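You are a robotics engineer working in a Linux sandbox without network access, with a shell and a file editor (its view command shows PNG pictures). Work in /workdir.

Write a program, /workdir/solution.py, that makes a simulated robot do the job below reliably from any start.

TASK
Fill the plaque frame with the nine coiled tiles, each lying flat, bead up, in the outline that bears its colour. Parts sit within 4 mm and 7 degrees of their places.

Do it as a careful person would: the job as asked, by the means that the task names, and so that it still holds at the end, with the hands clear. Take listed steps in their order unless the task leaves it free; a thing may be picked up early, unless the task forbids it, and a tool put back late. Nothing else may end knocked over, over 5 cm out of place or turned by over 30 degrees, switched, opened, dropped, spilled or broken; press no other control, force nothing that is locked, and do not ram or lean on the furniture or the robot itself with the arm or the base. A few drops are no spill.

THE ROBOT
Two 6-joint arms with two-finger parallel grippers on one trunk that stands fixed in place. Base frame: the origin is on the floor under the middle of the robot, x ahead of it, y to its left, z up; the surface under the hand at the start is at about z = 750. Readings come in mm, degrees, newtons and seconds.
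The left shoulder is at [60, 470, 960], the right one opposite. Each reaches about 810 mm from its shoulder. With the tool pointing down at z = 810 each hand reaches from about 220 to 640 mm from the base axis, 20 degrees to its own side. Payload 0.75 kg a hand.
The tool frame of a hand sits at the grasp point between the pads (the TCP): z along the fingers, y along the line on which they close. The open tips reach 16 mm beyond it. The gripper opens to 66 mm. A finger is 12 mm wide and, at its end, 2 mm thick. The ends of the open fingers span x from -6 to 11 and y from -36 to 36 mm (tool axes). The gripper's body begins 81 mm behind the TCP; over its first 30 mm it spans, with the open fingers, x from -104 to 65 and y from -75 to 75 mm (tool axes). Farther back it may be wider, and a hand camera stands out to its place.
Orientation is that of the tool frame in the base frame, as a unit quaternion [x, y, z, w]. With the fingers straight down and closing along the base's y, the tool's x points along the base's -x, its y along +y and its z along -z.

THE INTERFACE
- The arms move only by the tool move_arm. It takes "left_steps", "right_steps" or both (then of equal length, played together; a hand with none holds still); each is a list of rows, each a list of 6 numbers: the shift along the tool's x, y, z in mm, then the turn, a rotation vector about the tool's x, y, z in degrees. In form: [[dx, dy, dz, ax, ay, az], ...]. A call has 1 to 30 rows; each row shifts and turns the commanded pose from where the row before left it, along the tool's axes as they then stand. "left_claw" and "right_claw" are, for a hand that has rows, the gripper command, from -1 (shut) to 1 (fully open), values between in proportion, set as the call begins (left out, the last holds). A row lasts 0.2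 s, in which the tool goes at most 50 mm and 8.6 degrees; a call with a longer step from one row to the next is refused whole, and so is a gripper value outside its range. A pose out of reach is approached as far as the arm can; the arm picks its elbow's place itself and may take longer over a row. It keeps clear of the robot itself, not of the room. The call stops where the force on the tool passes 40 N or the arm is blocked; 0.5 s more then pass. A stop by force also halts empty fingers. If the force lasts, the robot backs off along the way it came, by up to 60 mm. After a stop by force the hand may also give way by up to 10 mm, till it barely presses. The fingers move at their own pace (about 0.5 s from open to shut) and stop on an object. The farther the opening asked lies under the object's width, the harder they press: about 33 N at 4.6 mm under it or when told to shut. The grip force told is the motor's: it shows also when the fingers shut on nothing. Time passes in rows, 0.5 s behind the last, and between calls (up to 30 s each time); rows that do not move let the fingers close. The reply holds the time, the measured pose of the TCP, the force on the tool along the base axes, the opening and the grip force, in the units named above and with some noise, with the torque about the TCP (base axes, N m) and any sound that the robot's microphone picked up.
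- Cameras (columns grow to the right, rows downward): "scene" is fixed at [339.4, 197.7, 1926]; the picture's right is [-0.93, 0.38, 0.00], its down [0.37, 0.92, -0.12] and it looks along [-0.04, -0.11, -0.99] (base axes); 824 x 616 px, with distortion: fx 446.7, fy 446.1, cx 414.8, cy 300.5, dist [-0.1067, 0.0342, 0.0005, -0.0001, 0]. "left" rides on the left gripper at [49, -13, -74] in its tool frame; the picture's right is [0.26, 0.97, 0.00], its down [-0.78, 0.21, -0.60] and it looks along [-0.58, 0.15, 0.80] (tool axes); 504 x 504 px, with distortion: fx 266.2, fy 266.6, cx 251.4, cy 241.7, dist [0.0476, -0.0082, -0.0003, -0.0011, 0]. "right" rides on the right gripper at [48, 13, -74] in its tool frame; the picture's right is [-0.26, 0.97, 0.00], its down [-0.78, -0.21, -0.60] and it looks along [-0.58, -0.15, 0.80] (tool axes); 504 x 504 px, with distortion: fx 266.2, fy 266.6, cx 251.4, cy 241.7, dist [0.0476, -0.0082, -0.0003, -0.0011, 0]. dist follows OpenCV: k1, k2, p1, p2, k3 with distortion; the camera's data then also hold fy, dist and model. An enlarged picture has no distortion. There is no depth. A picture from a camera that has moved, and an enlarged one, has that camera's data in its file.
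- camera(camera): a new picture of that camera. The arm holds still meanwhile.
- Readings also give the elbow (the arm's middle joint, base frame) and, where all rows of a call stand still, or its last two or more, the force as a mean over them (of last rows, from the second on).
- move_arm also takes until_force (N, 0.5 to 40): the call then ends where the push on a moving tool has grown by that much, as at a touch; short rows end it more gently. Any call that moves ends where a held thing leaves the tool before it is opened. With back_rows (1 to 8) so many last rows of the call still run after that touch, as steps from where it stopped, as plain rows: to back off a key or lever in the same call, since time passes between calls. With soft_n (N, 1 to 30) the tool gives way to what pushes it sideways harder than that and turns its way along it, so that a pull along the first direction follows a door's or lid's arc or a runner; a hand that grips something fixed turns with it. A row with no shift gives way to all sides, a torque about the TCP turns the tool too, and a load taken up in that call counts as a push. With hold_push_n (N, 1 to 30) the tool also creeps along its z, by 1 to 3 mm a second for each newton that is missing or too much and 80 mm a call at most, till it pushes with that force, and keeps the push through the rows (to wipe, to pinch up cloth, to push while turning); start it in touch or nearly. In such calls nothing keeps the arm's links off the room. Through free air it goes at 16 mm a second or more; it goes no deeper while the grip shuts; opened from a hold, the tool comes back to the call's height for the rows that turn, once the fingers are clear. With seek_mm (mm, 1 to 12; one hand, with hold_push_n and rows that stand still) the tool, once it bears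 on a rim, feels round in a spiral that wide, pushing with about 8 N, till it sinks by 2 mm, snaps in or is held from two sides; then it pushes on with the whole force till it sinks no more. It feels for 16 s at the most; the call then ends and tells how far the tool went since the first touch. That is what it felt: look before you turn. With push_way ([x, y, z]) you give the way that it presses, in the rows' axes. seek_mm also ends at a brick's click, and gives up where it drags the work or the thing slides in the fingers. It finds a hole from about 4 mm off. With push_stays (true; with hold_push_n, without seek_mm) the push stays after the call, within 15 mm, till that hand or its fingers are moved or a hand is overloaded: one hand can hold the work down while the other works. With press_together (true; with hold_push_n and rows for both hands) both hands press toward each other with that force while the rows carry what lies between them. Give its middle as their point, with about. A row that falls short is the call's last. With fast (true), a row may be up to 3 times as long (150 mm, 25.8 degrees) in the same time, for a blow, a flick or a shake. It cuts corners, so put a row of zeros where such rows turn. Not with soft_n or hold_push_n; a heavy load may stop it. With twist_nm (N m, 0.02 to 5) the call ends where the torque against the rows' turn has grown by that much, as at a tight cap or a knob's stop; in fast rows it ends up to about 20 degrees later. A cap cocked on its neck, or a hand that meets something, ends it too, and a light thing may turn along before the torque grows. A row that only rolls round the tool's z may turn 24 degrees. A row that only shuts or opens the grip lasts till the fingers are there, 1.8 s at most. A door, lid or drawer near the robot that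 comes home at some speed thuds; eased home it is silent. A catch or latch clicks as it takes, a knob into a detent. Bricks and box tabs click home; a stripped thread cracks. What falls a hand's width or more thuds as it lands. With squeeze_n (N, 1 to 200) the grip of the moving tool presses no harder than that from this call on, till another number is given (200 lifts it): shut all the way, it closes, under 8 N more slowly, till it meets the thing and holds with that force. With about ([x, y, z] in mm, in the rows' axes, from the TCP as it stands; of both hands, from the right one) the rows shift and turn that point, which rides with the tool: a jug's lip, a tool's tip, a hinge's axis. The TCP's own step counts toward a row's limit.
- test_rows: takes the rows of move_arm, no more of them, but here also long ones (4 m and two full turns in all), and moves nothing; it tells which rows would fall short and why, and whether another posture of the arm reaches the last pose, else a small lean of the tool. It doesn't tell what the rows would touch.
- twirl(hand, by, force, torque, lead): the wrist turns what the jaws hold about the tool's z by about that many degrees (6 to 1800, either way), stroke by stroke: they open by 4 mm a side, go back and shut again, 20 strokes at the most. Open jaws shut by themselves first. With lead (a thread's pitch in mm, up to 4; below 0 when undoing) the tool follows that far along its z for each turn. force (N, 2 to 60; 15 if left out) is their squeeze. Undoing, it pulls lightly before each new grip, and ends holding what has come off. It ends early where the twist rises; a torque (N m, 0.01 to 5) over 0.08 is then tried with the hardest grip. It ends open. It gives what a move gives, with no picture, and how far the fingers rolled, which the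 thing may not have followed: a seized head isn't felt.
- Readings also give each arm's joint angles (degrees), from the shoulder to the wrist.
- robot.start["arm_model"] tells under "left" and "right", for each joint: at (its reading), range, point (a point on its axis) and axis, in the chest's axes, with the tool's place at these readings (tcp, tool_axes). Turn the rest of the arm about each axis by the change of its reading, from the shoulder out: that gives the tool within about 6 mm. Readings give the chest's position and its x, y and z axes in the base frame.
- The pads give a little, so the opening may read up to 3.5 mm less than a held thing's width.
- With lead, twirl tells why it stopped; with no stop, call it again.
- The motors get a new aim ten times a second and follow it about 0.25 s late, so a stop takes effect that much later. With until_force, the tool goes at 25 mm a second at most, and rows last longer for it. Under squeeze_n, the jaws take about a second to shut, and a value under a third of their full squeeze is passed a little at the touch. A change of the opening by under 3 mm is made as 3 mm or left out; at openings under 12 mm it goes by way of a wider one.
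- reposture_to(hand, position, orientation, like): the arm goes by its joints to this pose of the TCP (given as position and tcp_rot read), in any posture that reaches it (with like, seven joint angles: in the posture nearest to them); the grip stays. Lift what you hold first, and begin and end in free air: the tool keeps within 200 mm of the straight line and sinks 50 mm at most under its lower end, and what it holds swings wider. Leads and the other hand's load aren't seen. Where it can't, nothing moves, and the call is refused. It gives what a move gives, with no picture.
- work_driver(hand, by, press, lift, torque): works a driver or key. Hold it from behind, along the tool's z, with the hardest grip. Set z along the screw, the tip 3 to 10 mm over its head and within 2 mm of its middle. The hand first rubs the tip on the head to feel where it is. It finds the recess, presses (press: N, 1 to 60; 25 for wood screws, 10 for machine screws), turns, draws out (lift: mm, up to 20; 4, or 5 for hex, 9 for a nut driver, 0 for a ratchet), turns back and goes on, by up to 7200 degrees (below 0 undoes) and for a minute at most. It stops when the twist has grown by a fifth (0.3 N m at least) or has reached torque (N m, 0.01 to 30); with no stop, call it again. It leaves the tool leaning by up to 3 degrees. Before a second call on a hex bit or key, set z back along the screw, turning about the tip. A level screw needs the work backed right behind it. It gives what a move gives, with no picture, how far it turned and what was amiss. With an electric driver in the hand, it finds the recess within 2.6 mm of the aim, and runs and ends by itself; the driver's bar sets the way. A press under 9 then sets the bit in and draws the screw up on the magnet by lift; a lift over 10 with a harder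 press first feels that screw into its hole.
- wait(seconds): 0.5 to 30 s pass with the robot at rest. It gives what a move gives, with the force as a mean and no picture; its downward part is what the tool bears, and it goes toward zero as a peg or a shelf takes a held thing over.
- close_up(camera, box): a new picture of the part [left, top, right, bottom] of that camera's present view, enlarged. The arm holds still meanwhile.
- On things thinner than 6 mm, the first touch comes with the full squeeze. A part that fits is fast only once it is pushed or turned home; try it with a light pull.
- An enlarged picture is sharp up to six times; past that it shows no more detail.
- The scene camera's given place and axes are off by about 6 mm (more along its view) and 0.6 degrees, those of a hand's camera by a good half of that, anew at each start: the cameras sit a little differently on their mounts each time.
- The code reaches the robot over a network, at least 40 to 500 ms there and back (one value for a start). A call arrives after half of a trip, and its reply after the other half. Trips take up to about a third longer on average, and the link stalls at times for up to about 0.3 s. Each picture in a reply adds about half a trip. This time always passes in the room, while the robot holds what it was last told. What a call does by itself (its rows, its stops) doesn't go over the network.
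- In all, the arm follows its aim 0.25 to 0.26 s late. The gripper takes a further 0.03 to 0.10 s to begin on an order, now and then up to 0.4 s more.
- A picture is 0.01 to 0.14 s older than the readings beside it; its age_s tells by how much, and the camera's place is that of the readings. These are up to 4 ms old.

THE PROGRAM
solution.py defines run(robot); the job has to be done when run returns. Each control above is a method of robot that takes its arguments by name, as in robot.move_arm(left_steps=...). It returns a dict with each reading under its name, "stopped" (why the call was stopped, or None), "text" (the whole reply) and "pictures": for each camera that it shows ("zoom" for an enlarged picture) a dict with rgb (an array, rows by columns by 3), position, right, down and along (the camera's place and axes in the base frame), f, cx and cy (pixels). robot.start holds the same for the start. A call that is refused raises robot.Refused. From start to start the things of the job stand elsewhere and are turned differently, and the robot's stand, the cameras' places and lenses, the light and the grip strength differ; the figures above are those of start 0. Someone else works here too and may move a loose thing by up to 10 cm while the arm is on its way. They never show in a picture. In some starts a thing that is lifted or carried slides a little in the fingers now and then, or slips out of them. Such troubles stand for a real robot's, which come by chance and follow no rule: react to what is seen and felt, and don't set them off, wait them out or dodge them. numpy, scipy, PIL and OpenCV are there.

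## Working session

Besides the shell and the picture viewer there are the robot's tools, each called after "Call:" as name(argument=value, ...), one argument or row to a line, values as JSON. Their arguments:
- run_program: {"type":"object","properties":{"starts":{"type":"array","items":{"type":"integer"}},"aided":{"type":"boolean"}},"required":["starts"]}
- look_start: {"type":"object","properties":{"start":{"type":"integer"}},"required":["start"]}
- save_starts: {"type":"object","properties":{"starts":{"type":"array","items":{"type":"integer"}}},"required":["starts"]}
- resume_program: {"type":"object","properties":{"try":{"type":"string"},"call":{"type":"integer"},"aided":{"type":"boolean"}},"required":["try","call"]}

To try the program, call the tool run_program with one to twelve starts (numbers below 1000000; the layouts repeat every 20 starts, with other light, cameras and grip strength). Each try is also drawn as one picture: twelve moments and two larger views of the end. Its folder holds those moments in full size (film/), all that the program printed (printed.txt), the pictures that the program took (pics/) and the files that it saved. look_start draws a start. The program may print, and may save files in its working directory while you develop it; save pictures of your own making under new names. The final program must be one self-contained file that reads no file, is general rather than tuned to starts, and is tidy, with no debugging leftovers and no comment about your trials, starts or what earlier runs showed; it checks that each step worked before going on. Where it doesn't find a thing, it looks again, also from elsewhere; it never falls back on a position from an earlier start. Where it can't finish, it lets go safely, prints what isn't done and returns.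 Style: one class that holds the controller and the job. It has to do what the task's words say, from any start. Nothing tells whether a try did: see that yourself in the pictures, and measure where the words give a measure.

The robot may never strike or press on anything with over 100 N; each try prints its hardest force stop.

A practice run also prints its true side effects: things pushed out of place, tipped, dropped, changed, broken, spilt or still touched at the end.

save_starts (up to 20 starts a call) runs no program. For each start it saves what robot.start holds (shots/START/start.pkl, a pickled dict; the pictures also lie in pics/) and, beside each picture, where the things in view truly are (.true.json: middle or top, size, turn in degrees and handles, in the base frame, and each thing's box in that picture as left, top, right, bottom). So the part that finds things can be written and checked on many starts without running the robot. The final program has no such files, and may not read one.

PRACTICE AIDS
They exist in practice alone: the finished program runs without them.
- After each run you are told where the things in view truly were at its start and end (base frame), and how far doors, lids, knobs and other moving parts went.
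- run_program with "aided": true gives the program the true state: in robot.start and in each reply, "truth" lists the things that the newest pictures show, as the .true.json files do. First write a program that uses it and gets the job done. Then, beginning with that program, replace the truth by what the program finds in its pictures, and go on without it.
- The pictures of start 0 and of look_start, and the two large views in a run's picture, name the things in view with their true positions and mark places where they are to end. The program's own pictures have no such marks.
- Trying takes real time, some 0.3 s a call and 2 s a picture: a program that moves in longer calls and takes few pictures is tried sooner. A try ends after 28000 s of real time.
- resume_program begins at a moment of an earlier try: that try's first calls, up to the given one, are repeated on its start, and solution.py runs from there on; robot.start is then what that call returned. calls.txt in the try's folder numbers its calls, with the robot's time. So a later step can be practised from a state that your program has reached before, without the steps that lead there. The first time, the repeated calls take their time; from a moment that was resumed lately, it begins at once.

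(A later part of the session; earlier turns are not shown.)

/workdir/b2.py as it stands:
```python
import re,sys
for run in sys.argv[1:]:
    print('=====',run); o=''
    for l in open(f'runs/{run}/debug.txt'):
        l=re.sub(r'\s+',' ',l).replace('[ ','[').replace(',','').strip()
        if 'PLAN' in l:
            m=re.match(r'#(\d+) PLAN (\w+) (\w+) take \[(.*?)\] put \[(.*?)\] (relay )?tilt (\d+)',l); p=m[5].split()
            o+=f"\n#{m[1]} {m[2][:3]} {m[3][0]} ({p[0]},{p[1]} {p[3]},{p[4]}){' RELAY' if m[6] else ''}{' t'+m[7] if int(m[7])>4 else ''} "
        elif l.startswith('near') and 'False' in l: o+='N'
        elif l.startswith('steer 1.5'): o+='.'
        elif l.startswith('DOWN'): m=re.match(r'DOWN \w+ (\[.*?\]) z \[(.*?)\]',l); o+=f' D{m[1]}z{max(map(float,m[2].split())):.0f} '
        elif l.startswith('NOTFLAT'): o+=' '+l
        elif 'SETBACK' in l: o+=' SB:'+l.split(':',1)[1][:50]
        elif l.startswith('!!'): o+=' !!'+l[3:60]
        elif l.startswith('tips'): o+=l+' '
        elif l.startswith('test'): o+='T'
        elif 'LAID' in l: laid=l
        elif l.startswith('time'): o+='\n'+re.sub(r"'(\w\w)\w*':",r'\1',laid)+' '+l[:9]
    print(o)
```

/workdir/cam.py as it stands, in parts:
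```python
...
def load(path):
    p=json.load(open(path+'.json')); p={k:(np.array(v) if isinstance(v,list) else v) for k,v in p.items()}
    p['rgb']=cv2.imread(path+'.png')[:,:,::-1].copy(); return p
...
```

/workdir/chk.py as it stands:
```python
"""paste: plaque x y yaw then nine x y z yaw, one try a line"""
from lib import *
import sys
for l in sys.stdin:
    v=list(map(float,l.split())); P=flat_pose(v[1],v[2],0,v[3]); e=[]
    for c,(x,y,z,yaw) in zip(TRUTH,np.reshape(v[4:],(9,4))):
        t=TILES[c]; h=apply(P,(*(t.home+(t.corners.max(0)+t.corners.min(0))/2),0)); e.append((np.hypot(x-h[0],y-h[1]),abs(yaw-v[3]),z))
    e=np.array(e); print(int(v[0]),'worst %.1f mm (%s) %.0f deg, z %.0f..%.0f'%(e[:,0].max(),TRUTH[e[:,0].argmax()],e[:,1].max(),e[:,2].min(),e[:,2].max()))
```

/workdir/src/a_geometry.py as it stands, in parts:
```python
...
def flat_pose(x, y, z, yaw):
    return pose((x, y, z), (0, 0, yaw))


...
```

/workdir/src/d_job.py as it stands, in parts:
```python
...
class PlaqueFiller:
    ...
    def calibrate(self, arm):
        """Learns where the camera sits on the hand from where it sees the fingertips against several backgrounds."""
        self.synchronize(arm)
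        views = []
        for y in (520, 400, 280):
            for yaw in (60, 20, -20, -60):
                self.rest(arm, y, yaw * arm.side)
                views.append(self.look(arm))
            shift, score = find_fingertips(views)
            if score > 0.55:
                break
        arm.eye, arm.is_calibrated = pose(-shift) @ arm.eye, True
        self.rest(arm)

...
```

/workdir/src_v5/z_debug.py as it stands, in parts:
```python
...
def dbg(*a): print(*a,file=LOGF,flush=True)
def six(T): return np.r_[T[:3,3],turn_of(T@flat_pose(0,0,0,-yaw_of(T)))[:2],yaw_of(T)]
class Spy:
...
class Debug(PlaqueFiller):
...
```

```bash
cd /workdir && python3 chk.py <<'E'
38 377 36 -86 331 93 770 -86 333 32 771 -86 337 -26 770 -86 373 95 770 -87 375 36 770 -86 380 -24 770 -86 417 96 770 -86 420 38 771 -86 423 -20 770 -86
39 477 255 -89 434 313 771 -89 434 255 771 -88 436 194 771 -88 476 313 771 -89 477 255 770 -89 478 195 771 -89 520 313 771 -89 522 254 771 -89 522 197 771 -89
40 347 87 -94 310 149 770 -94 303 91 771 -94 300 31 771 -93 350 147 771 -94 347 86 771 -93 342 28 771 -94 394 142 771 -94 391 83 771 -94 385 26 771 -94
41 434 89 -90 392 148 770 -90 390 91 771 -90 391 29 770 -90 431 148 770 -90 433 89 771 -91 432 29 770 -90 477 146 770 -89 478 87 771 -90 476 30 770 -90
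42 325 164 -81 275 216 771 -81 283 159 770 -82 292 99 771 -80 316 223 770 -80 325 164 771 -81 334 105 770 -81 360 228 771 -81 369 171 771 -81 376 114 771 -81
43 357 174 -90 316 234 770 -90 313 176 771 -90 313 115 771 -89 357 234 771 -90 357 173 770 -87 357 115 771 -90 401 231 771 -90 401 172 770 -89 399 115 770 -90
44 333 195 -86 288 251 770 -86 289 194 770 -86 294 133 770 -86 331 255 770 -86 335 194 771 -86 338 135 771 -86 373 255 770 -86 377 197 771 -85 380 139 770 -86
45 423 148 -104 397 216 771 -104 381 160 770 -104 367 100 771 -104 438 206 771 -104 423 148 771 -104 409 90 770 -104 479 192 770 -104 466 137 770 -104 450 81 770 -104
46 404 164 -86 358 221 770 -86 360 163 770 -86 364 102 771 -86 399 224 771 -86 404 164 771 -85 407 106 771 -84 444 225 771 -86 447 166 770 -85 449 109 771 -85
47 325 34 -93 286 96 770 -93 282 38 771 -93 278 -23 770 -93 329 94 770 -94 325 34 771 -93 322 -25 771 -93 372 89 770 -93 369 32 771 -93 364 -27 770 -93
E
python3 b2.py $(cd runs; ls -d 027_*) | grep -E '=====|SB|!!|NOTFLAT|NNN|\.\.\.|z[4-9]|z1[0-9]|tips' | cut -c1-170; grep -h feel runs/027*/debug.txt | awk '{print $4,$8}' | sort -n | sed -n '1,3p;$p'; grep -h feel runs/027*/debug.txt | awk '{print $8}' | sort -n | tail -2
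```

```text
38 worst 2.5 mm (yellow) 1 deg, z 770..771
39 worst 2.9 mm (pink) 1 deg, z 770..771
40 worst 2.0 mm (blue) 1 deg, z 770..771
41 worst 2.9 mm (blue) 1 deg, z 770..771
42 worst 2.2 mm (beige) 1 deg, z 770..771
43 worst 1.9 mm (yellow) 3 deg, z 770..771
44 worst 2.8 mm (blue) 1 deg, z 770..771
45 worst 2.0 mm (white) 0 deg, z 770..771
46 worst 2.2 mm (brown) 2 deg, z 770..771
47 worst 2.3 mm (brown) 1 deg, z 770..771
===== 027_start38
tips [-1.58 2.66 9. ] 0.77 tips [-0. 2.15 -3. ] 0.75 
#100 pin l (410,-30 -13,-8) ... D[-1.7 -1.2 -0.3]z1 
#290 red l (360,32 0,0) . D[1.7 1.9 0.3]z5 
===== 027_start39
tips [-3.44 -0.69 4. ] 0.76 tips [1.09 3.15 2. ] 0.46 tips [0.89 3.15 2. ] 0.53 tips [1.09 3.15 2. ] 0.60 
===== 027_start40
tips [-1.86 -0.2 -7.67] 0.76 tips [0.49 -1.09 4. ] 0.53 tips [0.49 -1.18 4.33] 0.66 
===== 027_start41
tips [0.69 -0.49 2. ] 0.79 tips [-0.69 -1.18 -4. ] 0.55 tips [-0.69 -1.38 -3.67] 0.64 
#239 pur l (484,91 -15,0) .... D[0.7 -3. 0.1]z2 
#322 whi r (437,22 22,-4) N.. D[0.3 0.9 0.4]z4 
===== 027_start42
tips [-1.78 -0.98 5. ] 0.80 tips [1.38 0.89 3.67] 0.40 tips [1.78 0.89 4.33] 0.59 
===== 027_start43
tips [0. 0.49 0.33] 0.70 tips [0.2 -0.29 -6.33] 0.38 tips [0.2 -0.29 -6.33] 0.47 tips [0.4 -0.29 -6. ] 0.56 
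#363 red l (356,166 0,0) N. D[0.6 2. 1.3]z7 
===== 027_start44
tips [-1.77 -2.06 -0. ] 0.76 tips [1.78 -2.86 19.67] 0.42 tips [-3.24 2.26 0.67] 0.46 tips [-3.24 2.26 0.67] 0.54 
===== 027_start45
tips [2.95 -0.98 -8.33] 0.73 tips [2.95 -0.49 4. ] 0.64 
===== 027_start46
tips [-1.38 -5.01 4.33] 0.80 tips [-7.36 -2.15 -2.67] 0.38 tips [-7.36 -2.35 -2.33] 0.45 tips [-7.36 -2.35 -2.33] 0.52 
#83 pin l (454,103 5,-7) t6 . D[-1.1 -2.2 1.4]z4 
#159 bro l (356,225 0,0) t15  SB: the brown tile is not where it was
#421 whi l (405,100 6,-5) . D[-0.8 0.5 1.1]z4 
===== 027_start47
tips [1.17 -2.66 -7.33] 0.71 tips [-1.86 -1.38 8. ] 0.64 
#182 pur r (357,21 15,-1) t7 NNN... D[0.9 0.7 -0.5]z2 
#233 blu r (312,87 10,-20) t8 . D[1.7 0.9 0.4]z6 
7.0 8.6
7.8 14.9
7.8 9.5
14.4 9.4
13.9
14.9
```

```bash
cd /workdir && sed -i 's/for y in (520, 400, 280):/for y in (520, 400, 280, 160):/' src/d_job.py && cat > x_lost.py <<'E'

class Lost(Debug):
    scouted=False; blind=True; shifted=()
    def scout(s):
        s.blind=False; dbg('!! SCOUT known',list(s.places),s.plaque is not None); n=set(s.places); Debug.scout(s); dbg('!! SCOUTED',{c:six(s.places[c]) for c in set(s.places)-n},s.plaque is not None)
    def find_plaque(s,g):
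        if not s.blind: Debug.find_plaque(s,g)
    def find_tiles(s,centre,radius,arm=None):
        n=set(s.places); Debug.find_tiles(s,centre,radius,arm)
        if arm is None:
            for c in set(s.places)-n:
                if c in('white','brown','red') and not s.tries[c]: del s.places[c]
    def align(s,arm,aim):
        k=len(s.laid)
        if k in (1,4,7) and k not in s.shifted:
            s.shifted+=(k,); d={1:(40,-70,0,8),4:(-15,20,0,-4),7:(-60,70,0,-15)}[k]; dbg('!! SHIFT',d)
            s.plaque=s.plaque@flat_pose(*d)
        return Debug.align(s,arm,aim)
def run(robot):
    global SPY
    SPY=Spy(robot); job=Lost(SPY); t=time.time()
    try: job.run()
    finally:
        dbg('time',time.time()-t); pickle.dump(REC,open('rec.pkl','wb'))
E
./build.sh x_lost.py
```

```text
1687 solution.py
```

Call:
run_program(
  starts=[12,19],
  aided=true,
)

```text
start 12: the program ran to its end; ended at 1279 s after 723 calls; force stops 0; side effects: none; picture: runs/028_start12/film.png
truly, at the start (base frame, mm): plaque frame middle [368.0, 137.0, 758.0], turned -85.0 degrees; coiled tile middle [455.0, 570.0, 770.0], turned 53.0 degrees; coiled tile middle [265.0, -289.0, 768.0], turned 73.0 degrees; coiled tile middle [460.0, 310.0, 770.0], turned 37.0 degrees; coiled tile middle [457.0, -80.0, 770.0], turned 132.0 degrees; coiled tile middle [314.0, 520.0, 770.0], turned 170.0 degrees; coiled tile middle [423.0, -303.0, 770.0], turned -131.0 degrees; coiled tile middle [283.0, 390.0, 770.0], turned -147.0 degrees; coiled tile middle [359.0, -183.0, 770.0], turned -28.0 degrees; coiled tile middle [436.0, 406.0, 770.0], turned 15.0 degrees; loose twine end middle [573.0, -441.0, 752.0]; fully wound handle middle [585.0, -255.0, 754.0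], turned -22.0 degrees; tile board middle [367.0, -156.0, 754.0], turned -89.0 degrees; black ribbon middle [517.0, 151.0, 751.0], its own corners [[497.0, 361.0, 751.0], [497.0, -52.0, 751.0], [567.0, -127.0, 751.0], [538.0, 452.0, 751.0]], 100% lying open; bare cardboard frame middle [580.0, 125.0, 752.0], turned -95.0 degrees; bare cardboard frame middle [585.0, -5.0, 752.0], turned -82.0 degrees
truly, at the end (base frame, mm): plaque frame middle [373.0, 136.0, 758.0], turned -86.0 degrees; coiled tile middle [455.0, 570.0, 770.0], turned 53.0 degrees; coiled tile middle [330.0, 134.0, 771.0], turned -85.0 degrees; coiled tile middle [334.0, 74.0, 770.0], turned -86.0 degrees; coiled tile middle [368.0, 196.0, 770.0], turned -85.0 degrees; coiled tile middle [373.0, 137.0, 771.0], turned -86.0 degrees; coiled tile middle [374.0, 78.0, 770.0], turned -86.0 degrees; coiled tile middle [412.0, 197.0, 771.0], turned -86.0 degrees; coiled tile middle [416.0, 140.0, 770.0], turned -86.0 degrees; coiled tile middle [420.0, 81.0, 770.0], turned -86.0 degrees; lining cloth middle [-79.0, -959.0, 766.0], its own corners [[-239.0, -1079.0, 766.0], [60.0, -1092.0, 767.0], [76.0, -848.0, 766.0], [-222.0, -836.0, 766.0]], 100% lying open
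truly, parts that move: loaded glue stick slides from -28 (shut) to 72 (open) mm: 0 at the start, 0 to 0 on the way, 0 at the end; glue gun trigger turns from 0 (shut) to 20 (open) degrees: -0 at the start, -0 to -0 on the way, -0 at the end; wire stand turns from 105 (shut) to 0 (open) degrees: 0 at the start, 0 to 0 on the way, 0 at the end
Setback: the plaque is not where it was.
Setback: the plaque is not where it was.
Not in place: brown.

start 19: the program ran to its end; ended at 1069 s after 689 calls; force stops 0; side effects: none; picture: runs/028_start19/film.png
truly, at the start (base frame, mm): plaque frame middle [477.0, 255.0, 758.0], turned -88.0 degrees; coiled tile middle [541.0, 687.0, 770.0], turned 78.0 degrees; coiled tile middle [412.0, -106.0, 770.0], turned -68.0 degrees; coiled tile middle [506.0, 439.0, 770.0], turned -101.0 degrees; coiled tile middle [489.0, 52.0, 770.0], turned -52.0 degrees; coiled tile middle [422.0, 682.0, 770.0], turned -69.0 degrees; coiled tile middle [509.0, -188.0, 770.0], turned -177.0 degrees; coiled tile middle [389.0, 457.0, 770.0], turned -94.0 degrees; coiled tile middle [370.0, 44.0, 769.0], turned 100.0 degrees; coiled tile middle [550.0, 533.0, 770.0], turned 35.0 degrees; tile board middle [473.0, -75.0, 754.0], turned -89.0 degrees; black ribbon middle [617.0, 252.0, 751.0], its own corners [[597.0, 462.0, 751.0], [597.0, 48.0, 751.0], [667.0, -27.0, 751.0], [638.0, 552.0, 751.0]], 100% lying open; bare cardboard frame middle [680.0, 225.0, 752.0], turned -95.0 degrees; bare cardboard frame middle [685.0, 95.0, 752.0], turned -82.0 degrees; fully wound handle middle [685.0, -155.0, 754.0], turned -22.0 degrees; tile board middle [459.0, 544.0, 754.0], turned -91.0 degrees
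truly, at the end (base frame, mm): plaque frame middle [474.0, 255.0, 758.0], turned -89.0 degrees; coiled tile middle [432.0, 314.0, 770.0], turned -89.0 degrees; coiled tile middle [431.0, 255.0, 770.0], turned -88.0 degrees; coiled tile middle [432.0, 195.0, 771.0], turned -88.0 degrees; coiled tile middle [474.0, 313.0, 770.0], turned -87.0 degrees; coiled tile middle [476.0, 253.0, 771.0], turned -89.0 degrees; coiled tile middle [509.0, -187.0, 770.0], turned -177.0 degrees; coiled tile middle [518.0, 311.0, 770.0], turned -89.0 degrees; coiled tile middle [518.0, 255.0, 770.0], turned -89.0 degrees; coiled tile middle [518.0, 197.0, 771.0], turned -89.0 degrees; lining cloth middle [22.0, -859.0, 766.0], its own corners [[-138.0, -979.0, 766.0], [160.0, -992.0, 767.0], [177.0, -748.0, 766.0], [-122.0, -736.0, 766.0]], 100% lying open; bead jar middle [200.0, -1080.0, 813.0], turned -90.0 degrees; sewing desk top drawer middle [75.0, -890.0, 645.0], slid to 0.0 (shut 0.0, open 340.0); bead bowl middle [70.0, -1100.0, 792.0], turned -90.0 degrees; sponge middle [-70.0, -1060.0, 782.0]
truly, parts that move: sewing desk top drawer slides from 0 (shut) to 340 (open) mm: 0 at the start, 0 to 0 on the way, 0 at the end; loaded glue stick slides from -28 (shut) to 72 (open) mm: 0 at the start, 0 to 0 on the way, 0 at the end; wire stand turns from 105 (shut) to 0 (open) degrees: 0 at the start, 0 to 0 on the way, 0 at the end
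Setback: the plaque is not where it was.
Setback: the plaque is not where it was.
Not in place: white.
```

```bash
cd /workdir && grep -h '!! S' runs/028*/debug.txt | cut -c1-260; python3 - <<'E'
import glob,json,cv2,numpy as np
ims=[]
for run,hand,tgt in (('028_start12','left',(455,570)),('028_start19','right',(509,-188))):
    fs=sorted(glob.glob(f'runs/{run}/pics/*_{hand}.png'),key=lambda f:int(f.split('/')[-1].split('_')[0]))
    c=[(f,json.load(open(f[:-4]+'.json'))['position']) for f in fs]
    c=[(f,p) for f,p in c if p[2]>1050 and abs(p[1]-tgt[1])<150][-4:]
    for f,p in c[1::2]:
        n=int(f.split('/')[-1].split('_')[0]); print(f,p)
        for g in (f,f'runs/{run}/pics/{n+1:03d}_zoom.png'): ims.append(cv2.resize(cv2.imread(g),(400,400)))
cv2.imwrite('v1.png',np.vstack([np.hstack(ims[:4]),np.hstack(ims[4:8])]))
E
```

```text
!! SCOUT known [] False
!! SCOUTED {} True
!! SHIFT (40, -70, 0, 8)
!! SHIFT (-15, 20, 0, -4)
!! SCOUT known ['blue', 'beige', 'pink', 'yellow', 'purple', 'green'] True
!! SCOUTED {'red': array([319.33, 518.44, 757.42,  -0.65,   0.24, 170.7 ]), 'white': array([ 434.3 , -290.53,  757.4 ,    1.12,    0.53, -129.92])} True
!! SHIFT (-60, 70, 0, -15)
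!! SCOUT known ['blue', 'beige', 'pink', 'yellow', 'purple', 'green', 'red', 'white'] True
!! SCOUTED {} True
!! SCOUT known [] False
!! SCOUTED {} True
!! SHIFT (40, -70, 0, 8)
!! SHIFT (-15, 20, 0, -4)
!! SCOUT known ['green', 'beige', 'yellow', 'purple', 'blue', 'pink'] True
!! SCOUTED {'red': array([415.65, 683.72, 758.49,  -0.45,   1.18, -68.51]), 'brown': array([535.91, 682.69, 755.84,  -0.84,   0.51,  77.98])} True
!! SHIFT (-60, 70, 0, -15)
!! SCOUT known ['green', 'beige', 'yellow', 'purple', 'blue', 'pink', 'brown', 'red'] True
!! SCOUTED {} True
runs/028_start12/pics/698_left.png [234.6, 602.9, 1070.4]
runs/028_start12/pics/703_left.png [234.0, 433.5, 1075.4]
runs/028_start19/pics/690_right.png [240.5, -219.3, 1071.6]
runs/028_start19/pics/695_right.png [241.0, -47.2, 1070.6]
```

View /workdir/v1.png

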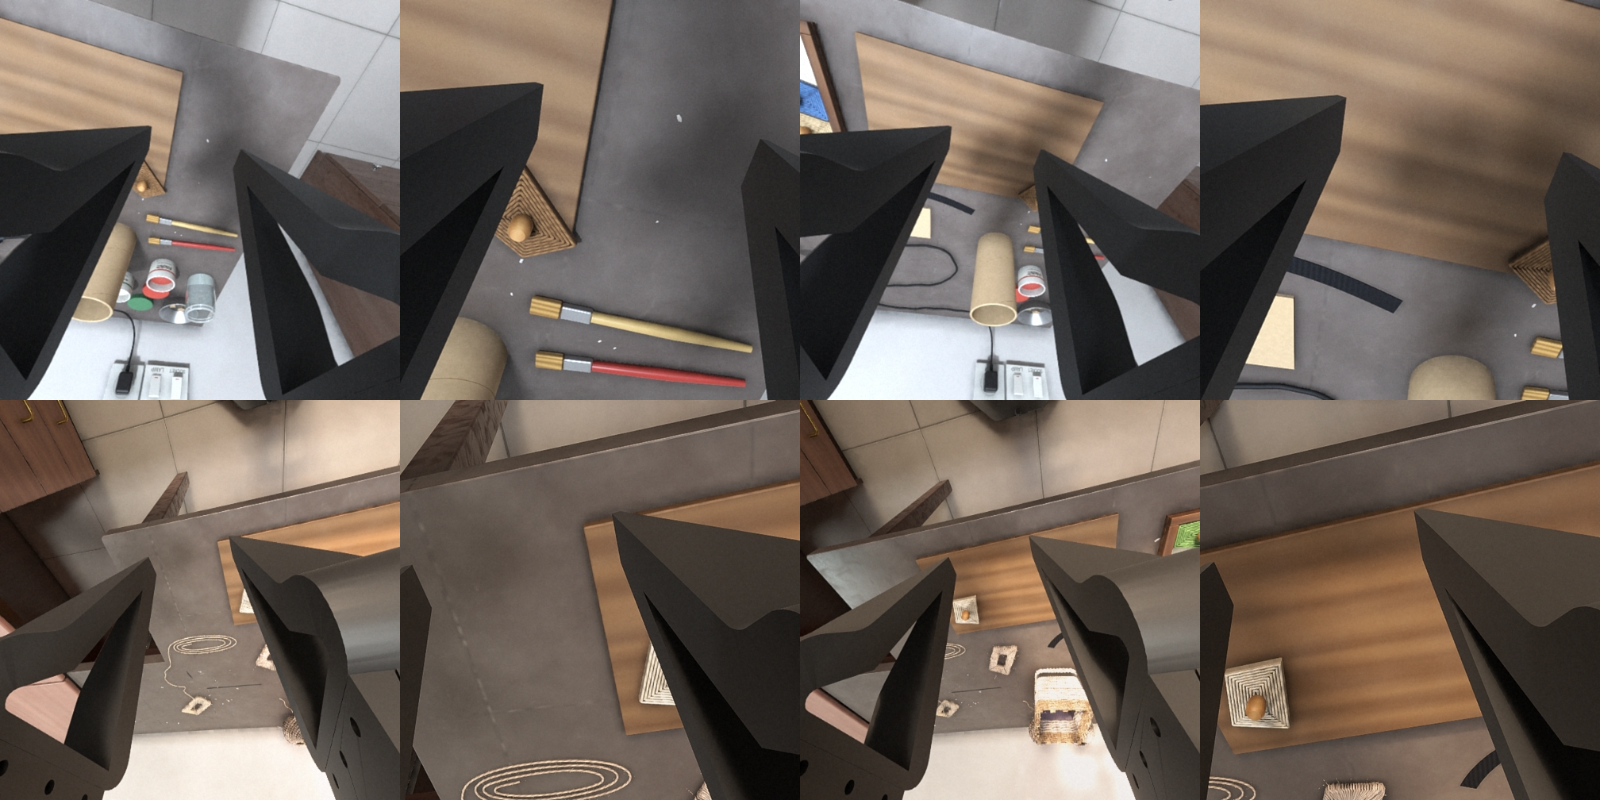

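```bash
cd /workdir && ls && cat build.sh && wc -l src/*.py && cat src/d_job.py
```

```text
__pycache__
b2.py
b3.py
ba_plaque.py
brief.sh
build.sh
cam.py
chk.py
ds.py
exp1.py
exp2.py
exp3.py
exp4.py
fingers.pkl
fits.pkl
held011.pkl
held018.pkl
kin.py
lib.py
model0.py
mont.py
o1.txt
o2.txt
pics
rim.py
runs
seg.sh
shots
solution.py
src
src_v1
src_v2
src_v3
src_v4
src_v5
start0
t021.txt
t1.py
t10.py
t11.py
t12.py
t13.py
t14.py
t15.py
t16.py
t17.py
t18.py
t19.py
t2.py
t20.py
t21.py
t22.py
t23.py
t24.py
t25.py
t26.py
t27.py
t28.py
t29.py
t3.py
t30.py
t31.py
t32.py
t33.py
t34.py
t35.py
t36.py
t4.py
t40.py
t41.py
t42.py
t43.py
t44.py
t45.py
t46.py
t47.py
t48.py
t5.py
t6.py
t7.py
t8.py
t9.py
v
v1.png
x_drop.py
x_lost.py
#!/bin/bash
cd /workdir
if [ "$1" = final ]; then cat src/[a-y]_*.py > solution.py; else cat src/*.py $1 > solution.py; fi
python3 -m py_compile solution.py && wc -l solution.py
  171 src/a_geometry.py
  513 src/b_vision.py
  209 src/c_arm.py
  686 src/d_job.py
   84 src/z_debug.py
 1663 total

# ---------------------------------------------------------------- the job

TRAVEL_Z = 862.0
SLANT = np.array([0.16, 0.25, 1.0])   # outward, around and up: on this line no joint has to turn back
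CREEP = 0.4                           # so far the arm goes on around its foot when it leaves that line
WIDE = 38.0                           # the opening with which the fingers pass the bead
LOOSE = (20, 20, 6, 8, 8, 15)         # doubts about a pose: that of a tile on the table,
FLAT = (20, 20, 0.2, 0.1, 0.1, 15)    # and that of a thing known to lie flat
FAIR_FIT, GOOD_FIT = 0.55, 0.6
RELAY_COST = 6.0
SHIFT_ONLY = np.array([1, 1, 1, 0, 0, 0])
MOST_STEPS, MOST_TRIES, MOST_SEARCHES, MOST_AUDITS = 120, 12, 3, 6


class Setback(Exception):
    """A step has failed, and the robot has to look again."""


class Surprise(Setback):
    """A thing is not where it was: it has been moved, or an arm has learnt its errors from one that was."""


class PlaqueFiller:
    """Finds the plaque and the tiles, and sets the tiles in one by one under the hand cameras' eyes."""

    def __init__(self, robot):
        self.robot = robot
        self.troubles = (Setback, robot.Refused)
        self.arms = [make_arm(name, robot.start) for name in ("left", "right")]
        self.scene = make_view(robot.start["pictures"]["scene"])
        self.scene_shift = np.eye(4)
        self.plaque = self.rim_look = self.dot_hues = None
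        self.places = {}              # the tiles whose poses are known
        self.laid = {}                # those of them that lie flat in the plaque, in its axes
        self.lost = {}                # where tiles were when they got lost
        self.ground = []              # points that are known to lie on the table
        self.tries = dict.fromkeys(COLOURS, 0)
        self.dodges = dict.fromkeys(COLOURS, np.zeros(2))
        self.failed_grasps = {colour: [] for colour in COLOURS}
        self.searches = self.audits = 0
        self.needs_survey, self.needs_audit = True, False
        self.note(robot.start)

    def run(self):
        for _ in range(MOST_STEPS):
            try:
                if not self.advance():
                    break
            except self.troubles as trouble:
                print(f"Setback: {trouble}.")
                self.recover(trouble)
        with suppress(*self.troubles):
            self.park()
        if self.plaque is None:
            print("The plaque was not found.")
        left_over = self.unfinished()
        print(f"Not in place: {', '.join(left_over)}." if left_over else "All nine tiles lie in their outlines.")

    def advance(self):
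        """Takes stock and does what is to be done next; tells whether there was anything."""
        for arm in self.arms:
            if arm.held:
                raise Setback(f"the {arm.name} hand still holds the {arm.held[0]} tile")
            if not arm.is_calibrated:
                self.calibrate(arm)
        self.check()
        wanted = self.wanted()
        if wanted:
            self.tries[wanted[0]] += 1
            self.needs_audit = True
            self.bring(wanted[0])
        elif len(self.places) < len(TILES) and self.searches < MOST_SEARCHES:
            self.searches += 1
            self.needs_survey = True
            self.scout()
        elif self.needs_audit and self.audits < MOST_AUDITS:
            self.audits += 1
            self.audit()
        else:
            return False
        return True

    def unfinished(self):
        """The tiles that are not well within the tolerance; the margin shrinks as the tries run out."""
        def in_place(colour):
            miss = difference(self.laid[colour], home_of(TILES[colour]))
            return max(np.hypot(*miss[:2]), abs(miss[5]) / 1.6) < 2.4 + 0.9 * self.tries[colour] / MOST_TRIES

        return [colour for colour in COLOURS if colour not in self.laid or not in_place(colour)]

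    def astray(self):
        """The tiles that lie on the plaque but not flat in it, as (tile, pose in its axes)."""
        held = [arm.held[0] for arm in self.arms if arm.held]
        return [(TILES[colour], inverse(self.plaque) @ place) for colour, place in self.places.items()
                if colour not in (*self.laid, *held) and not off_plaque(self.plaque, place[:3, 3], 25)]

    def wanted(self):
        """The tiles to move: what is amiss on the plaque from the top down, then the corners, sides and middle."""
        def rank(colour):
            place = self.places[colour]
            if off_plaque(self.plaque, place[:3, 3], 25):
                return 2, -np.count_nonzero(walls_at(TILES[colour])), distance(place, self.plaque)
            return colour in self.laid, -place[2, 3]

        wanted = sorted((colour for colour in self.unfinished()
                         if colour in self.places and self.tries[colour] < MOST_TRIES), key=rank)
        if wanted:
            tile = TILES[wanted[0]]
            others = {colour: place for colour, place in self.laid.items() if colour != tile.colour}
            if gaps_around(tile, roomiest_entry(tile, others), others).min() < 0.3:
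                nearest = min(others, key=lambda colour: gap(tile, home_of(tile), TILES[colour], others[colour]))
                if self.tries[nearest] < MOST_TRIES / 2:
                    wanted.insert(0, nearest)
        return wanted

    # ------------------------------------------------------------ moving

    def note(self, reply):
        for arm in self.arms:
            angles = np.array(reply[f"{arm.name}_joint angles"])[JOINTS]
            arm.joints = solve_joints(arm.chain, read_pose(reply, arm.name), angles)
            arm.tool, arm.opening = true_tool(arm), reply[f"{arm.name}_grip_width"]
            arm.upward_force = reply[f"{arm.name}_contact_force"][2]

    def follow(self, arm, poses, opening=None):
        """Commands the arm through poses in the terms of its readings."""
        grip = {} if opening is None else {f"{arm.name}_claw": 2 * opening / FULL_OPENING - 1}
        for first in range(0, len(poses), 30):
            part = poses[first:first + 30]
            reply = self.robot.move_arm(**{f"{arm.name}_steps": rows_through([arm.command, *part])}, **grip)
            self.note(reply)
            arm.command = part[-1]
            stopped = reply["stopped"] or ("short" in reply["text"] and "out of reach")
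            if stopped:
                arm.command = read_pose(reply, arm.name)
            if arm.held and arm.opening < 6:
                colour = self.release(arm, arm.tool @ arm.held[1])
                self.forget(colour)
                raise Setback(f"the {colour} tile slipped out of the fingers")
            if stopped:
                raise Setback(f"the {arm.name} arm was stopped ({stopped})")

    def synchronize(self, arm):
        """Gives the arm a known commanded pose, since the rows only tell changes of it."""
        goal = raised(forward(arm.chain, arm.joints)[0], 10)
        with suppress(self.robot.Refused):
            self.note(self.robot.reposture_to(
                hand=arm.name, position=goal[:3, 3].tolist(), like=np.insert(arm.joints, 2, 0).tolist(),
                orientation=Rotation.from_matrix(goal[:3, :3]).as_quat().tolist()))
            arm.command = goal

    def go(self, arm, *goals, opening=None):
        poses = [arm.command]
        for goal in goals:
            poses += route(arm.chain, poses[-1], command_for(arm, goal))
        self.follow(arm, poses[1:], opening)

    def shift(self, arm, change):
        self.follow(arm, route(arm.chain, arm.command, moved(arm.command, change)))

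    def grip(self, arm, opening):
        self.follow(arm, [arm.command] * 3, opening)

    def lift(self, arm, z=TRAVEL_Z - 8):
        """Rises straight to a height: the first rows take up the friction of the joints that turn back."""
        reach = np.linalg.norm((arm.tool[:3, 3] - arm.chain.points[1])[:2])
        joints, slack = solve_joints(arm.chain, arm.command, arm.joints), np.array([0, reach / 260, 0.6, 0, -0.5, 0])
        poses = [forward(arm.chain, joints - share * slack)[0] for share in (0.5, 1)]
        self.follow(arm, poses + route(arm.chain, poses[-1], raised(poses[-1], max(z - arm.tool[2, 3], 0)), step=12))

    def slanted(self, arm, goal, height):
        """The pose at a height above the goal on the slant that leads down to it."""
        return pose(apply(flat_pose(0, 0, 0, bearing(arm.chain, goal[:3, 3])), height * SLANT)) @ goal

    def travel(self, arm, goal, height, opening=None):
        """Goes over everything on the boards, and down the slant to a height above the goal."""
        over = self.slanted(arm, goal, max(TRAVEL_Z - goal[2, 3], height + 25))
        self.go(arm, over, self.slanted(arm, goal, height), opening=opening)
        arm.lag = np.clip(solve_joints(arm.chain, arm.command, arm.joints) - arm.joints, -2.5, 2.5)

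    def miss(self, arm, goal, height):
        """The shift and the turn that bring a tile in the hand from where it is to a height over its goal."""
        tile = arm.held[1] if arm.held else pose(GRIP_POINT)
        return difference(self.slanted(arm, goal, height) @ tile, arm.tool @ tile)

    def is_near(self, arm, goal, height, length, angle):
        miss = self.miss(arm, goal, height)
        return np.hypot(*miss[:2]) < length and np.linalg.norm(miss[3:]) < angle

    def steer(self, arm, goal, height, turn=False):
        """One step down the slant that makes up for where the arm has got to."""
        change = difference(self.slanted(arm, goal, height), arm.tool)
        if not turn or np.linalg.norm(change[3:]) < 0.45:
            change = self.miss(arm, goal, height) * SHIFT_ONLY
        self.shift(arm, change)

    def touch_down(self, arm, goal):
        """Lowers the held tile straight toward the goal, and eases off if something bears it well above that."""
        change = self.miss(arm, goal, 0)
        change[:3] += apply(flat_pose(0, 0, 0, bearing(arm.chain, goal[:3, 3])), (0, CREEP, 0))
        self.follow(arm, [moved(arm.command, change * (1, 1, share, 0, 0, 0)) for share in (0.1, 0.4, 0.7, 1)])
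        press = -self.miss(arm, goal, 0)[2]
        if press > 4.5:
            self.shift(arm, np.array([0, 0, min(press - 2, 12), 0, 0, 0]))

    def feel_down(self, arm):
        """Goes on down the slant in short steps until something bears the held tile."""
        start, force = arm.tool, arm.upward_force
        step = difference(self.slanted(arm, start, -2.5), start)
        for depth in np.arange(2.5, 33, 2.5):
            self.shift(arm, step)
            if arm.upward_force > force + 6 or arm.tool[2, 3] > start[2, 3] - depth + 3:
                return
        raise Setback(f"nothing bears the {arm.held[0]} tile")

    def slide(self, arm, frame, way, walls):
        """Swings the hand about the wrist along a frame's x and y, never back from a wall."""
        start = arm.tool[:3, 3]
        for _ in range(4):
            left = way - (arm.tool[:3, 3] - start) @ frame[:3, :2]
            left[(np.abs(left) < 0.6) | (left * walls < 0)] = 0
            if left.any():
                turn = np.cross(arm.tool[:3, 2], frame[:3, :2] @ left)
                self.shift(arm, np.r_[np.cross(turn, arm.tool[:3, 2]), np.degrees(turn / arm.wrist)])

    def rest(self, arm, y=520, yaw=0):
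        self.go(arm, flat_pose(self.plaque[0, 3] if arm.held else 330, y * arm.side, 900, yaw) @ DOWN)

    def is_parked(self, arm):
        return arm.tool[0, 3] < 200 and arm.tool[2, 3] > 1000 and abs(arm.tool[1, 3]) > 700

    def park(self):
        """Swings both arms away from the table."""
        for arm in self.arms:
            if not self.is_parked(arm):
                self.go(arm, flat_pose(360, 470 * arm.side, 1050, 0) @ DOWN,
                        flat_pose(110, 765 * arm.side, 1050, 80 * arm.side) @ DOWN)

    def unpark(self, arm):
        if self.is_parked(arm):
            self.go(arm, flat_pose(360, 470 * arm.side, 1000, 0) @ DOWN)

    def recover(self, trouble):
        """Gets the hands empty and out of the way."""
        for arm in self.arms:
            for attempt in range(5):
                with suppress(*self.troubles):
                    self.retreat(arm, choosy=attempt < 2)
                    break
            if isinstance(trouble, Surprise):
                unlearn_errors(arm)

    def retreat(self, arm, choosy):
        if arm.held and not choosy and (arm.tool @ arm.held[1])[2, 3] < FLOOR_Z + RIM + 4:
            self.let_go(arm, arm.tool @ arm.held[1])
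        if not arm.held and arm.opening < WIDE - 5:
            self.grip(arm, WIDE)
        if arm.tool[2, 3] < TRAVEL_Z - 25:
            self.lift(arm)
        if not self.is_parked(arm):
            self.synchronize(arm)
            self.rest(arm)
        if arm.held:
            self.set_down(arm, self.spot_aside(arm) if choosy else levelled(self.places[arm.held[0]], BOARD_Z))

    # ------------------------------------------------------------ looking from afar

    def scene_view(self, picture):
        view = make_view(picture)
        return view._replace(camera=self.scene_shift @ view.camera)

    def overview(self):
        self.scene = self.scene_view(self.robot.camera(camera="scene")["pictures"]["scene"])
        return self.scene

    def zoom(self, centre, radius, arm=None):
        """An enlarged picture of the table around the origin of a pose, by the scene camera or by an arm's."""
        whole = self.look(arm) if arm else self.scene
        size = np.array(whole.rgb.shape[1::-1])
        ring = project(whole, pose(centre[:3, 3]), [(radius, 0, 0), (0, radius, 0), (-radius, 0, 0), (0, -radius, 0)])
        half = size * np.clip(np.linalg.norm(ring - ring.mean(0), axis=1).max() / size[1], 1 / 12, 1 / 2)
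        middle = np.clip(ring.mean(0), half, size - half)
        box = np.r_[middle - half, middle + half].round().astype(int).tolist()
        picture = self.robot.close_up(camera=arm.name if arm else "scene", box=box)["pictures"]["zoom"]
        return hand_view(arm, picture) if arm else self.scene_view(picture)
< truncated lines 384-484 >
...score > 0.7 and fit.support > 80:
                    found.append((likeness(colour, fit), colour, fit))
            if any(fit.score > 0.8 for *_, fit in found):
                break
        if found:
            _, colour, fit = max(found, key=lambda item: item[0])
            self.places[colour] = fit.pose
            self.ground.append(fit.pose[:3, 3])

    def inspect(self):
        """Measures the plaque and the tiles in it from above; gives the names of what does not show."""
        guess, laid = self.plaque, [(TILES[colour], local) for colour, local in self.laid.items()]

        def edges(frame, width):
            cover = [(tile, frame @ local) for tile, local in laid + self.astray()]
            return join_marks([paper_marks(view, frame, cover, width), rim_marks(view, frame, self.rim_look, width)])

        for far in (False, True):
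            if far:
                guess = search_plaque(self.zoom(guess, 220), guess, laid, 120, range(-45, 46, 3))[0]
            view = self.zoom(guess, 135)
            fit = refine(view, search_plaque(view, guess, laid, 12, range(-4, 5))[0], [], edges=edges, doubt=FLAT)
            if fit.score > FAIR_FIT:
                break
        else:
            return ["plaque"]
        self.plaque, unseen = levelled(fit.pose, FLOOR_Z), []
        for tile, local in laid:
            found = fit_tile(view, tile, self.plaque @ local, 5, 4, doubt=FLAT)
            if found.score > 0.5:
                self.places[tile.colour] = found.pose
                self.laid[tile.colour] = levelled(inverse(self.plaque) @ found.pose, 0)
            else:
                unseen.append(tile.colour)
        return unseen

    # ------------------------------------------------------------ looking from close by

    def calibrate(self, arm):
        """Learns where the camera sits on the hand from where it sees the fingertips against several backgrounds."""
        self.synchronize(arm)
        views = []
        for y in (520, 400, 280, 160):
            for yaw in (60, 20, -20, -60):
                self.rest(arm, y, yaw * arm.side)
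                views.append(self.look(arm))
            shift, score = find_fingertips(views)
            if score > 0.55:
                break
        arm.eye, arm.is_calibrated = pose(-shift) @ arm.eye, True
        self.rest(arm)

    def look(self, arm):
        return hand_view(arm, self.robot.camera(camera=arm.name)["pictures"][arm.name])

    def see_tile(self, view, colour, guess, reach):
        """The pose of a tile that lies under the open hand."""
        for start, turn in ((guess, 12), (levelled(guess, guess[2, 3]), 32)):
            fit = fit_tile(view, TILES[colour], start, reach, turn)
            if fit.score > GOOD_FIT and fit.support > 40:
                return fit.pose
        self.forget(colour)
        raise Surprise(f"the {colour} tile is not where it was")

    def see_held(self, arm, view):
        """Brings up to date how the tile sits in the fingers; it has tipped there only if that shows clearly."""
        (colour, local), tool = arm.held, tool_in(view)
        view, tile = view._replace(camera=inverse(squash(view)) @ view.camera), TILES[colour]
        fit = fit_held(view, tile, tool @ local, 0.3)
        if fit.score < 0.76:
            guess = fit.pose
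            if fit.score < 0.5:
                guess = fit_tile(view, tile, tool @ local, 8, 36, doubt=(5, 3, 3, 8, 8, 30)).pose
            tipped = fit_held(view, tile, guess, 8)
            fit = tipped if tipped.score > fit.score + 0.06 else fit
        if fit.score < 0.52:
            raise Setback(f"the {colour} tile does not sit in the fingers as it should")
        arm.held = colour, inverse(tool) @ fit.pose

    def see_plaque(self, view, covers, guess, reach):
        """The plaque's pose, by its printed lines and the tiles in it; covers are tiles over it, as (tile, pose)."""
        laid = [(TILES[colour], local) for colour, local in self.laid.items()]
        covers = covers + [(tile, guess @ local) for tile, local in self.astray()]

        def edges(frame, width):
            return paper_marks(view, frame, covers + [(tile, frame @ local) for tile, local in laid], width)

        place = search_plaque(view, guess, laid, reach, range(-6, 7, 2), covers)[0] if reach else guess
        fit = refine(view, place, laid, covers, edges, guess,
                     (20, 20, 6, 3, 3, 10) if reach else (1, 1, 1, 0.5, 0.5, 0.5))
        if fit.score < FAIR_FIT or fit.support < 12:
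            raise Surprise("the plaque is not where it was")
        return fit.pose

    def see_both(self, arm, plaque, reach):
        """Looks at the held tile and the plaque under it; gives the plaque's pose."""
        view = self.look(arm)
        self.see_held(arm, view)
        colour, local = arm.held
        return self.see_plaque(view, [(TILES[colour], squash(view) @ tool_in(view) @ local)], plaque, reach)

    def audit(self):
        """Looks at the plaque aslant, between the open fingers, for tiles that do not lie flat."""
        arm = self.arms[0]
        self.unpark(arm)
        self.go(arm, flat_pose(*self.plaque[:2, 3] + (0, 165), 960, -90) @ DOWN, opening=FULL_OPENING)
        view = self.zoom(self.plaque, 135, arm)
        plaque = self.see_plaque(view, [], self.plaque, 40)
        for colour, local in list(self.laid.items()):
            others = [(TILES[other], plaque @ spot) for other, spot in self.laid.items() if other != colour]
            fit = fit_tile(view, TILES[colour], plaque @ local, 3, 4, others, doubt=(5, 5, 3, 8, 8, 8))
            local = inverse(plaque) @ fit.pose
            if fit.score > GOOD_FIT and fit.support > 40 and not lies_flat(local):
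                print(f"The {colour} tile does not lie flat.")
                self.places[colour] = self.plaque @ local
                del self.laid[colour]
        self.needs_audit = False
        self.rest(arm)

    # ------------------------------------------------------------ planning

    def reachable(self, arm, tools):
        poses = [arm.command]
        for tool in tools:
            over = raised(tool, TRAVEL_Z - tool[2, 3])
            for goal in (over, tool, over):
                poses += route(arm.chain, poses[-1], command_for(arm, goal), step=300, turn=70)
        return "short" not in self.robot.test_rows(**{f"{arm.name}_steps": rows_through(poses[:31])})["text"]

    def options(self, colour):
        """Ways to move a tile on, the best first, as (cost, arm, grasp, spot); with no spot it goes to its outline."""
        tile = TILES[colour]
        wariness = sum(3 * resemblance(grasp) for grasp in self.failed_grasps[colour])
        takes = [strain(arm, self.places[colour] @ GRASPS) + wariness for arm in self.arms]
        seats = [2.5 * strain(arm, self.plaque @ home_of(tile) @ GRASPS) + blindness(tile) for arm in self.arms]
        options = [(cost, arm, grasp, None) for arm, take, seat in zip(self.arms, takes, seats)
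                   for cost, grasp in zip(take + seat, GRASPS)]
        if min(option[0] for option in options) > RELAY_COST:
            for spot, roughness in self.relay_spots(colour):
                stops = [strain(arm, spot @ GRASPS) for arm in self.arms]
                onward = min((stop + seat + wariness).min() for stop, seat in zip(stops, seats))
                for arm, take, stop in zip(self.arms, takes, stops):
                    best = (take + stop).argmin()
                    options.append((take[best] + stop[best] + onward + roughness + RELAY_COST, arm, GRASPS[best], spot))
        return sorted((option for option in options if option[0] < np.inf), key=lambda option: option[0])

    def relay_spots(self, colour):
        """Free places for a tile that both hands reach, as (pose, roughness)."""
        others = [place for other, place in self.places.items() if other != colour]
        points, roughness = clear_spots(self.overview(), self.plaque, others, self.ground)
        stretch = np.max([np.linalg.norm((points - arm.chain.points[1])[:, :2], axis=1) for arm in self.arms], 0)
        best = np.argsort(roughness + beyond(stretch, 530, 22))[:8]
        return [(flat_pose(*points[index], yaw), roughness[index]) for index in best for yaw in range(0, 360, 20)]

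    def spot_aside(self, arm):
        """Where to lay the held tile down: where it was taken, unless that is on the plaque or awkward."""
        self.inspect()
        colour, local = arm.held
        origin = levelled(self.places[colour], BOARD_Z)
        spots = [(origin, -5 if off_plaque(self.plaque, origin[:3, 3], 40) else np.inf), *self.relay_spots(colour)]
        costs = strain(arm, np.array([spot @ inverse(local) for spot, _ in spots])) + [cost for _, cost in spots]
        return spots[costs.argmin()][0]

    def plan(self, colour):
        for _, arm, grasp, spot in self.options(colour)[:25]:
            goal = self.plaque @ home_of(TILES[colour]) if spot is None else spot
            if self.reachable(arm, [self.places[colour] @ grasp, goal @ grasp]):
                return arm, grasp, spot
        raise Setback(f"no hand can bring the {colour} tile to its outline")

    # ------------------------------------------------------------ handling tiles

    def bring(self, colour):
        arm, grasp, spot = self.plan(colour)
        self.unpark(arm)
        try:
            self.pick(arm, colour, grasp)
            if spot is not None:
                self.set_down(arm, spot)
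            elif any(gap(TILES[colour], home_of(TILES[colour]), *other) < 3 for other in self.astray()):
                self.rest(arm)
                self.set_down(arm, self.spot_aside(arm))
            else:
                self.seat(arm)
        except self.troubles:
            self.failed_grasps[colour].append(grasp)
            raise

    def pick(self, arm, colour, grasp):
        """Takes a tile by its bead and lifts it."""
        known = place = self.places[colour]
        for attempt in range(8):
            self.travel(arm, place @ grasp, 45, WIDE)
            place = self.see_tile(self.look(arm), colour, place, 40)
            if distance(place, known) > 25 + 3 * self.tries[colour]:
                self.forget(colour)
                raise Surprise(f"the {colour} tile has moved")
            place = learn_errors(arm, place, known, (3, 3, 5, 4, 4, 1.5))
            if not self.is_near(arm, place @ grasp, 45, 8, 6):
                continue
            self.steer(arm, place @ grasp, 30, turn=True)
            self.steer(arm, place @ grasp, 17)
            place = self.see_tile(self.look(arm), colour, place, 6)
            self.steer(arm, place @ grasp, 8)
            self.steer(arm, place @ grasp, 0)
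            local = inverse(arm.tool) @ place
            if (np.abs(apply(local, BEAD) - GRIP_POINT) < np.array([2.5, 3.5, 2.5]) * (1 + attempt / 12)).all():
                break
            self.lift(arm)
        else:
            raise Setback(f"the fingers did not get to the {colour} bead")
        self.laid.pop(colour, None)
        self.grip(arm, 0)
        if not 8 < arm.opening < 19:
            self.forget(colour)
            raise Setback(f"the fingers did not close on the {colour} bead")
        local[1, 3] -= apply(local, BEAD)[1]
        arm.held = colour, local
        self.lift(arm)

    def seat(self, arm):
        """Lowers the held tile into its outline and slides it up to its walls, which leaves most room for the next."""
        colour, tile = arm.held[0], TILES[arm.held[0]]
        plaque, goal = self.align(arm, moved(roomiest_entry(tile, self.laid), np.r_[self.dodges[colour], 0, 0, 0, 0]))
        self.touch_down(arm, raised(goal, 1))
        view = self.look(arm)
        self.see_held(arm, view)
        landed = inverse(plaque) @ tool_in(view) @ arm.held[1]
        if outline(tile, landed)[:, 2].max() < RIM - 1:
            walls = walls_at(tile)
            way = np.where(walls, walls * wall_gaps(tile, landed), tile.home - landed[:2, 3])
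            self.slide(arm, plaque, way + walls, walls)
            landed = pose((*way, 0)) @ landed
        self.let_go(arm, self.plaque @ landed)
        self.confirm(arm, colour, plaque, landed)

    def align(self, arm, aim):
        """Brings the held tile to the rim above a pose in the plaque; gives the plaque's pose and the tool's goal."""
        def goal(height=RIM):
            return raised(plaque @ aim @ inverse(arm.held[1]), height)

        plaque = self.plaque
        for attempt in range(12):
            self.travel(arm, goal(), 35)
            plaque = self.see_both(arm, plaque, 35)
            if attempt == 0:
                plaque = learn_errors(arm, plaque, self.plaque, (2, 2, 1.5, 0.5, 0.5, 0.7))
            if not self.is_near(arm, goal(), 35, 4 + attempt, 3 + attempt / 2):
                continue
            self.steer(arm, goal(), 22, turn=True)
            self.steer(arm, goal(), 11)
            plaque = self.see_both(arm, plaque, 0)
            self.steer(arm, goal(), 6)
            self.steer(arm, goal(), 1.5)
            miss = self.miss(arm, goal(), 1.5)
            if max(np.hypot(*miss[:2]), abs(miss[5])) < 1.2 + 0.1 * attempt:
                return plaque, goal(0)
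            self.lift(arm, goal(45)[2, 3])
        raise Setback(f"the {arm.held[0]} tile does not come over its outline")

    def confirm(self, arm, colour, plaque, landed):
        """Makes sure that a tile lies flat on the plaque's floor; if not, it is next aimed away from its high side."""
        local = inverse(plaque) @ self.see_tile(self.look(arm), colour, plaque @ levelled(landed, 1.5), 8)
        self.places[colour] = self.plaque @ local
        if not lies_flat(local):
            self.dodges[colour] = 0.5 * self.dodges[colour] + unit(local[:2, 2])
            raise Setback(f"the {colour} tile does not lie flat")
        self.laid[colour] = levelled(local, 0)
        self.rest(arm)

    def set_down(self, arm, spot):
        """Lays the held tile on the table or on a board, and sees where it has come to lie."""
        colour, local = arm.held
        goal = spot @ inverse(local)
        self.travel(arm, goal, 35)
        self.steer(arm, goal, 20, turn=True)
        self.steer(arm, goal, 9)
        self.feel_down(arm)
        place = arm.tool @ local
        self.let_go(arm, levelled(place, place[2, 3]))
        self.rest(arm)
        fit = fit_tile(self.zoom(spot, 0), TILES[colour], self.places[colour], 25, 20, doubt=LOOSE)
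        self.places[colour] = fit.pose
        if fit.score < 0.5:
            self.forget(colour)

    def let_go(self, arm, place):
        self.release(arm, place)
        self.grip(arm, WIDE)
        self.lift(arm)

    def release(self, arm, place):
        """Notes that the held tile has left the hand at a pose; gives its colour."""
        colour, arm.held = arm.held[0], None
        self.places[colour] = place
        return colour


def run(robot):
    PlaqueFiller(robot).run()
```

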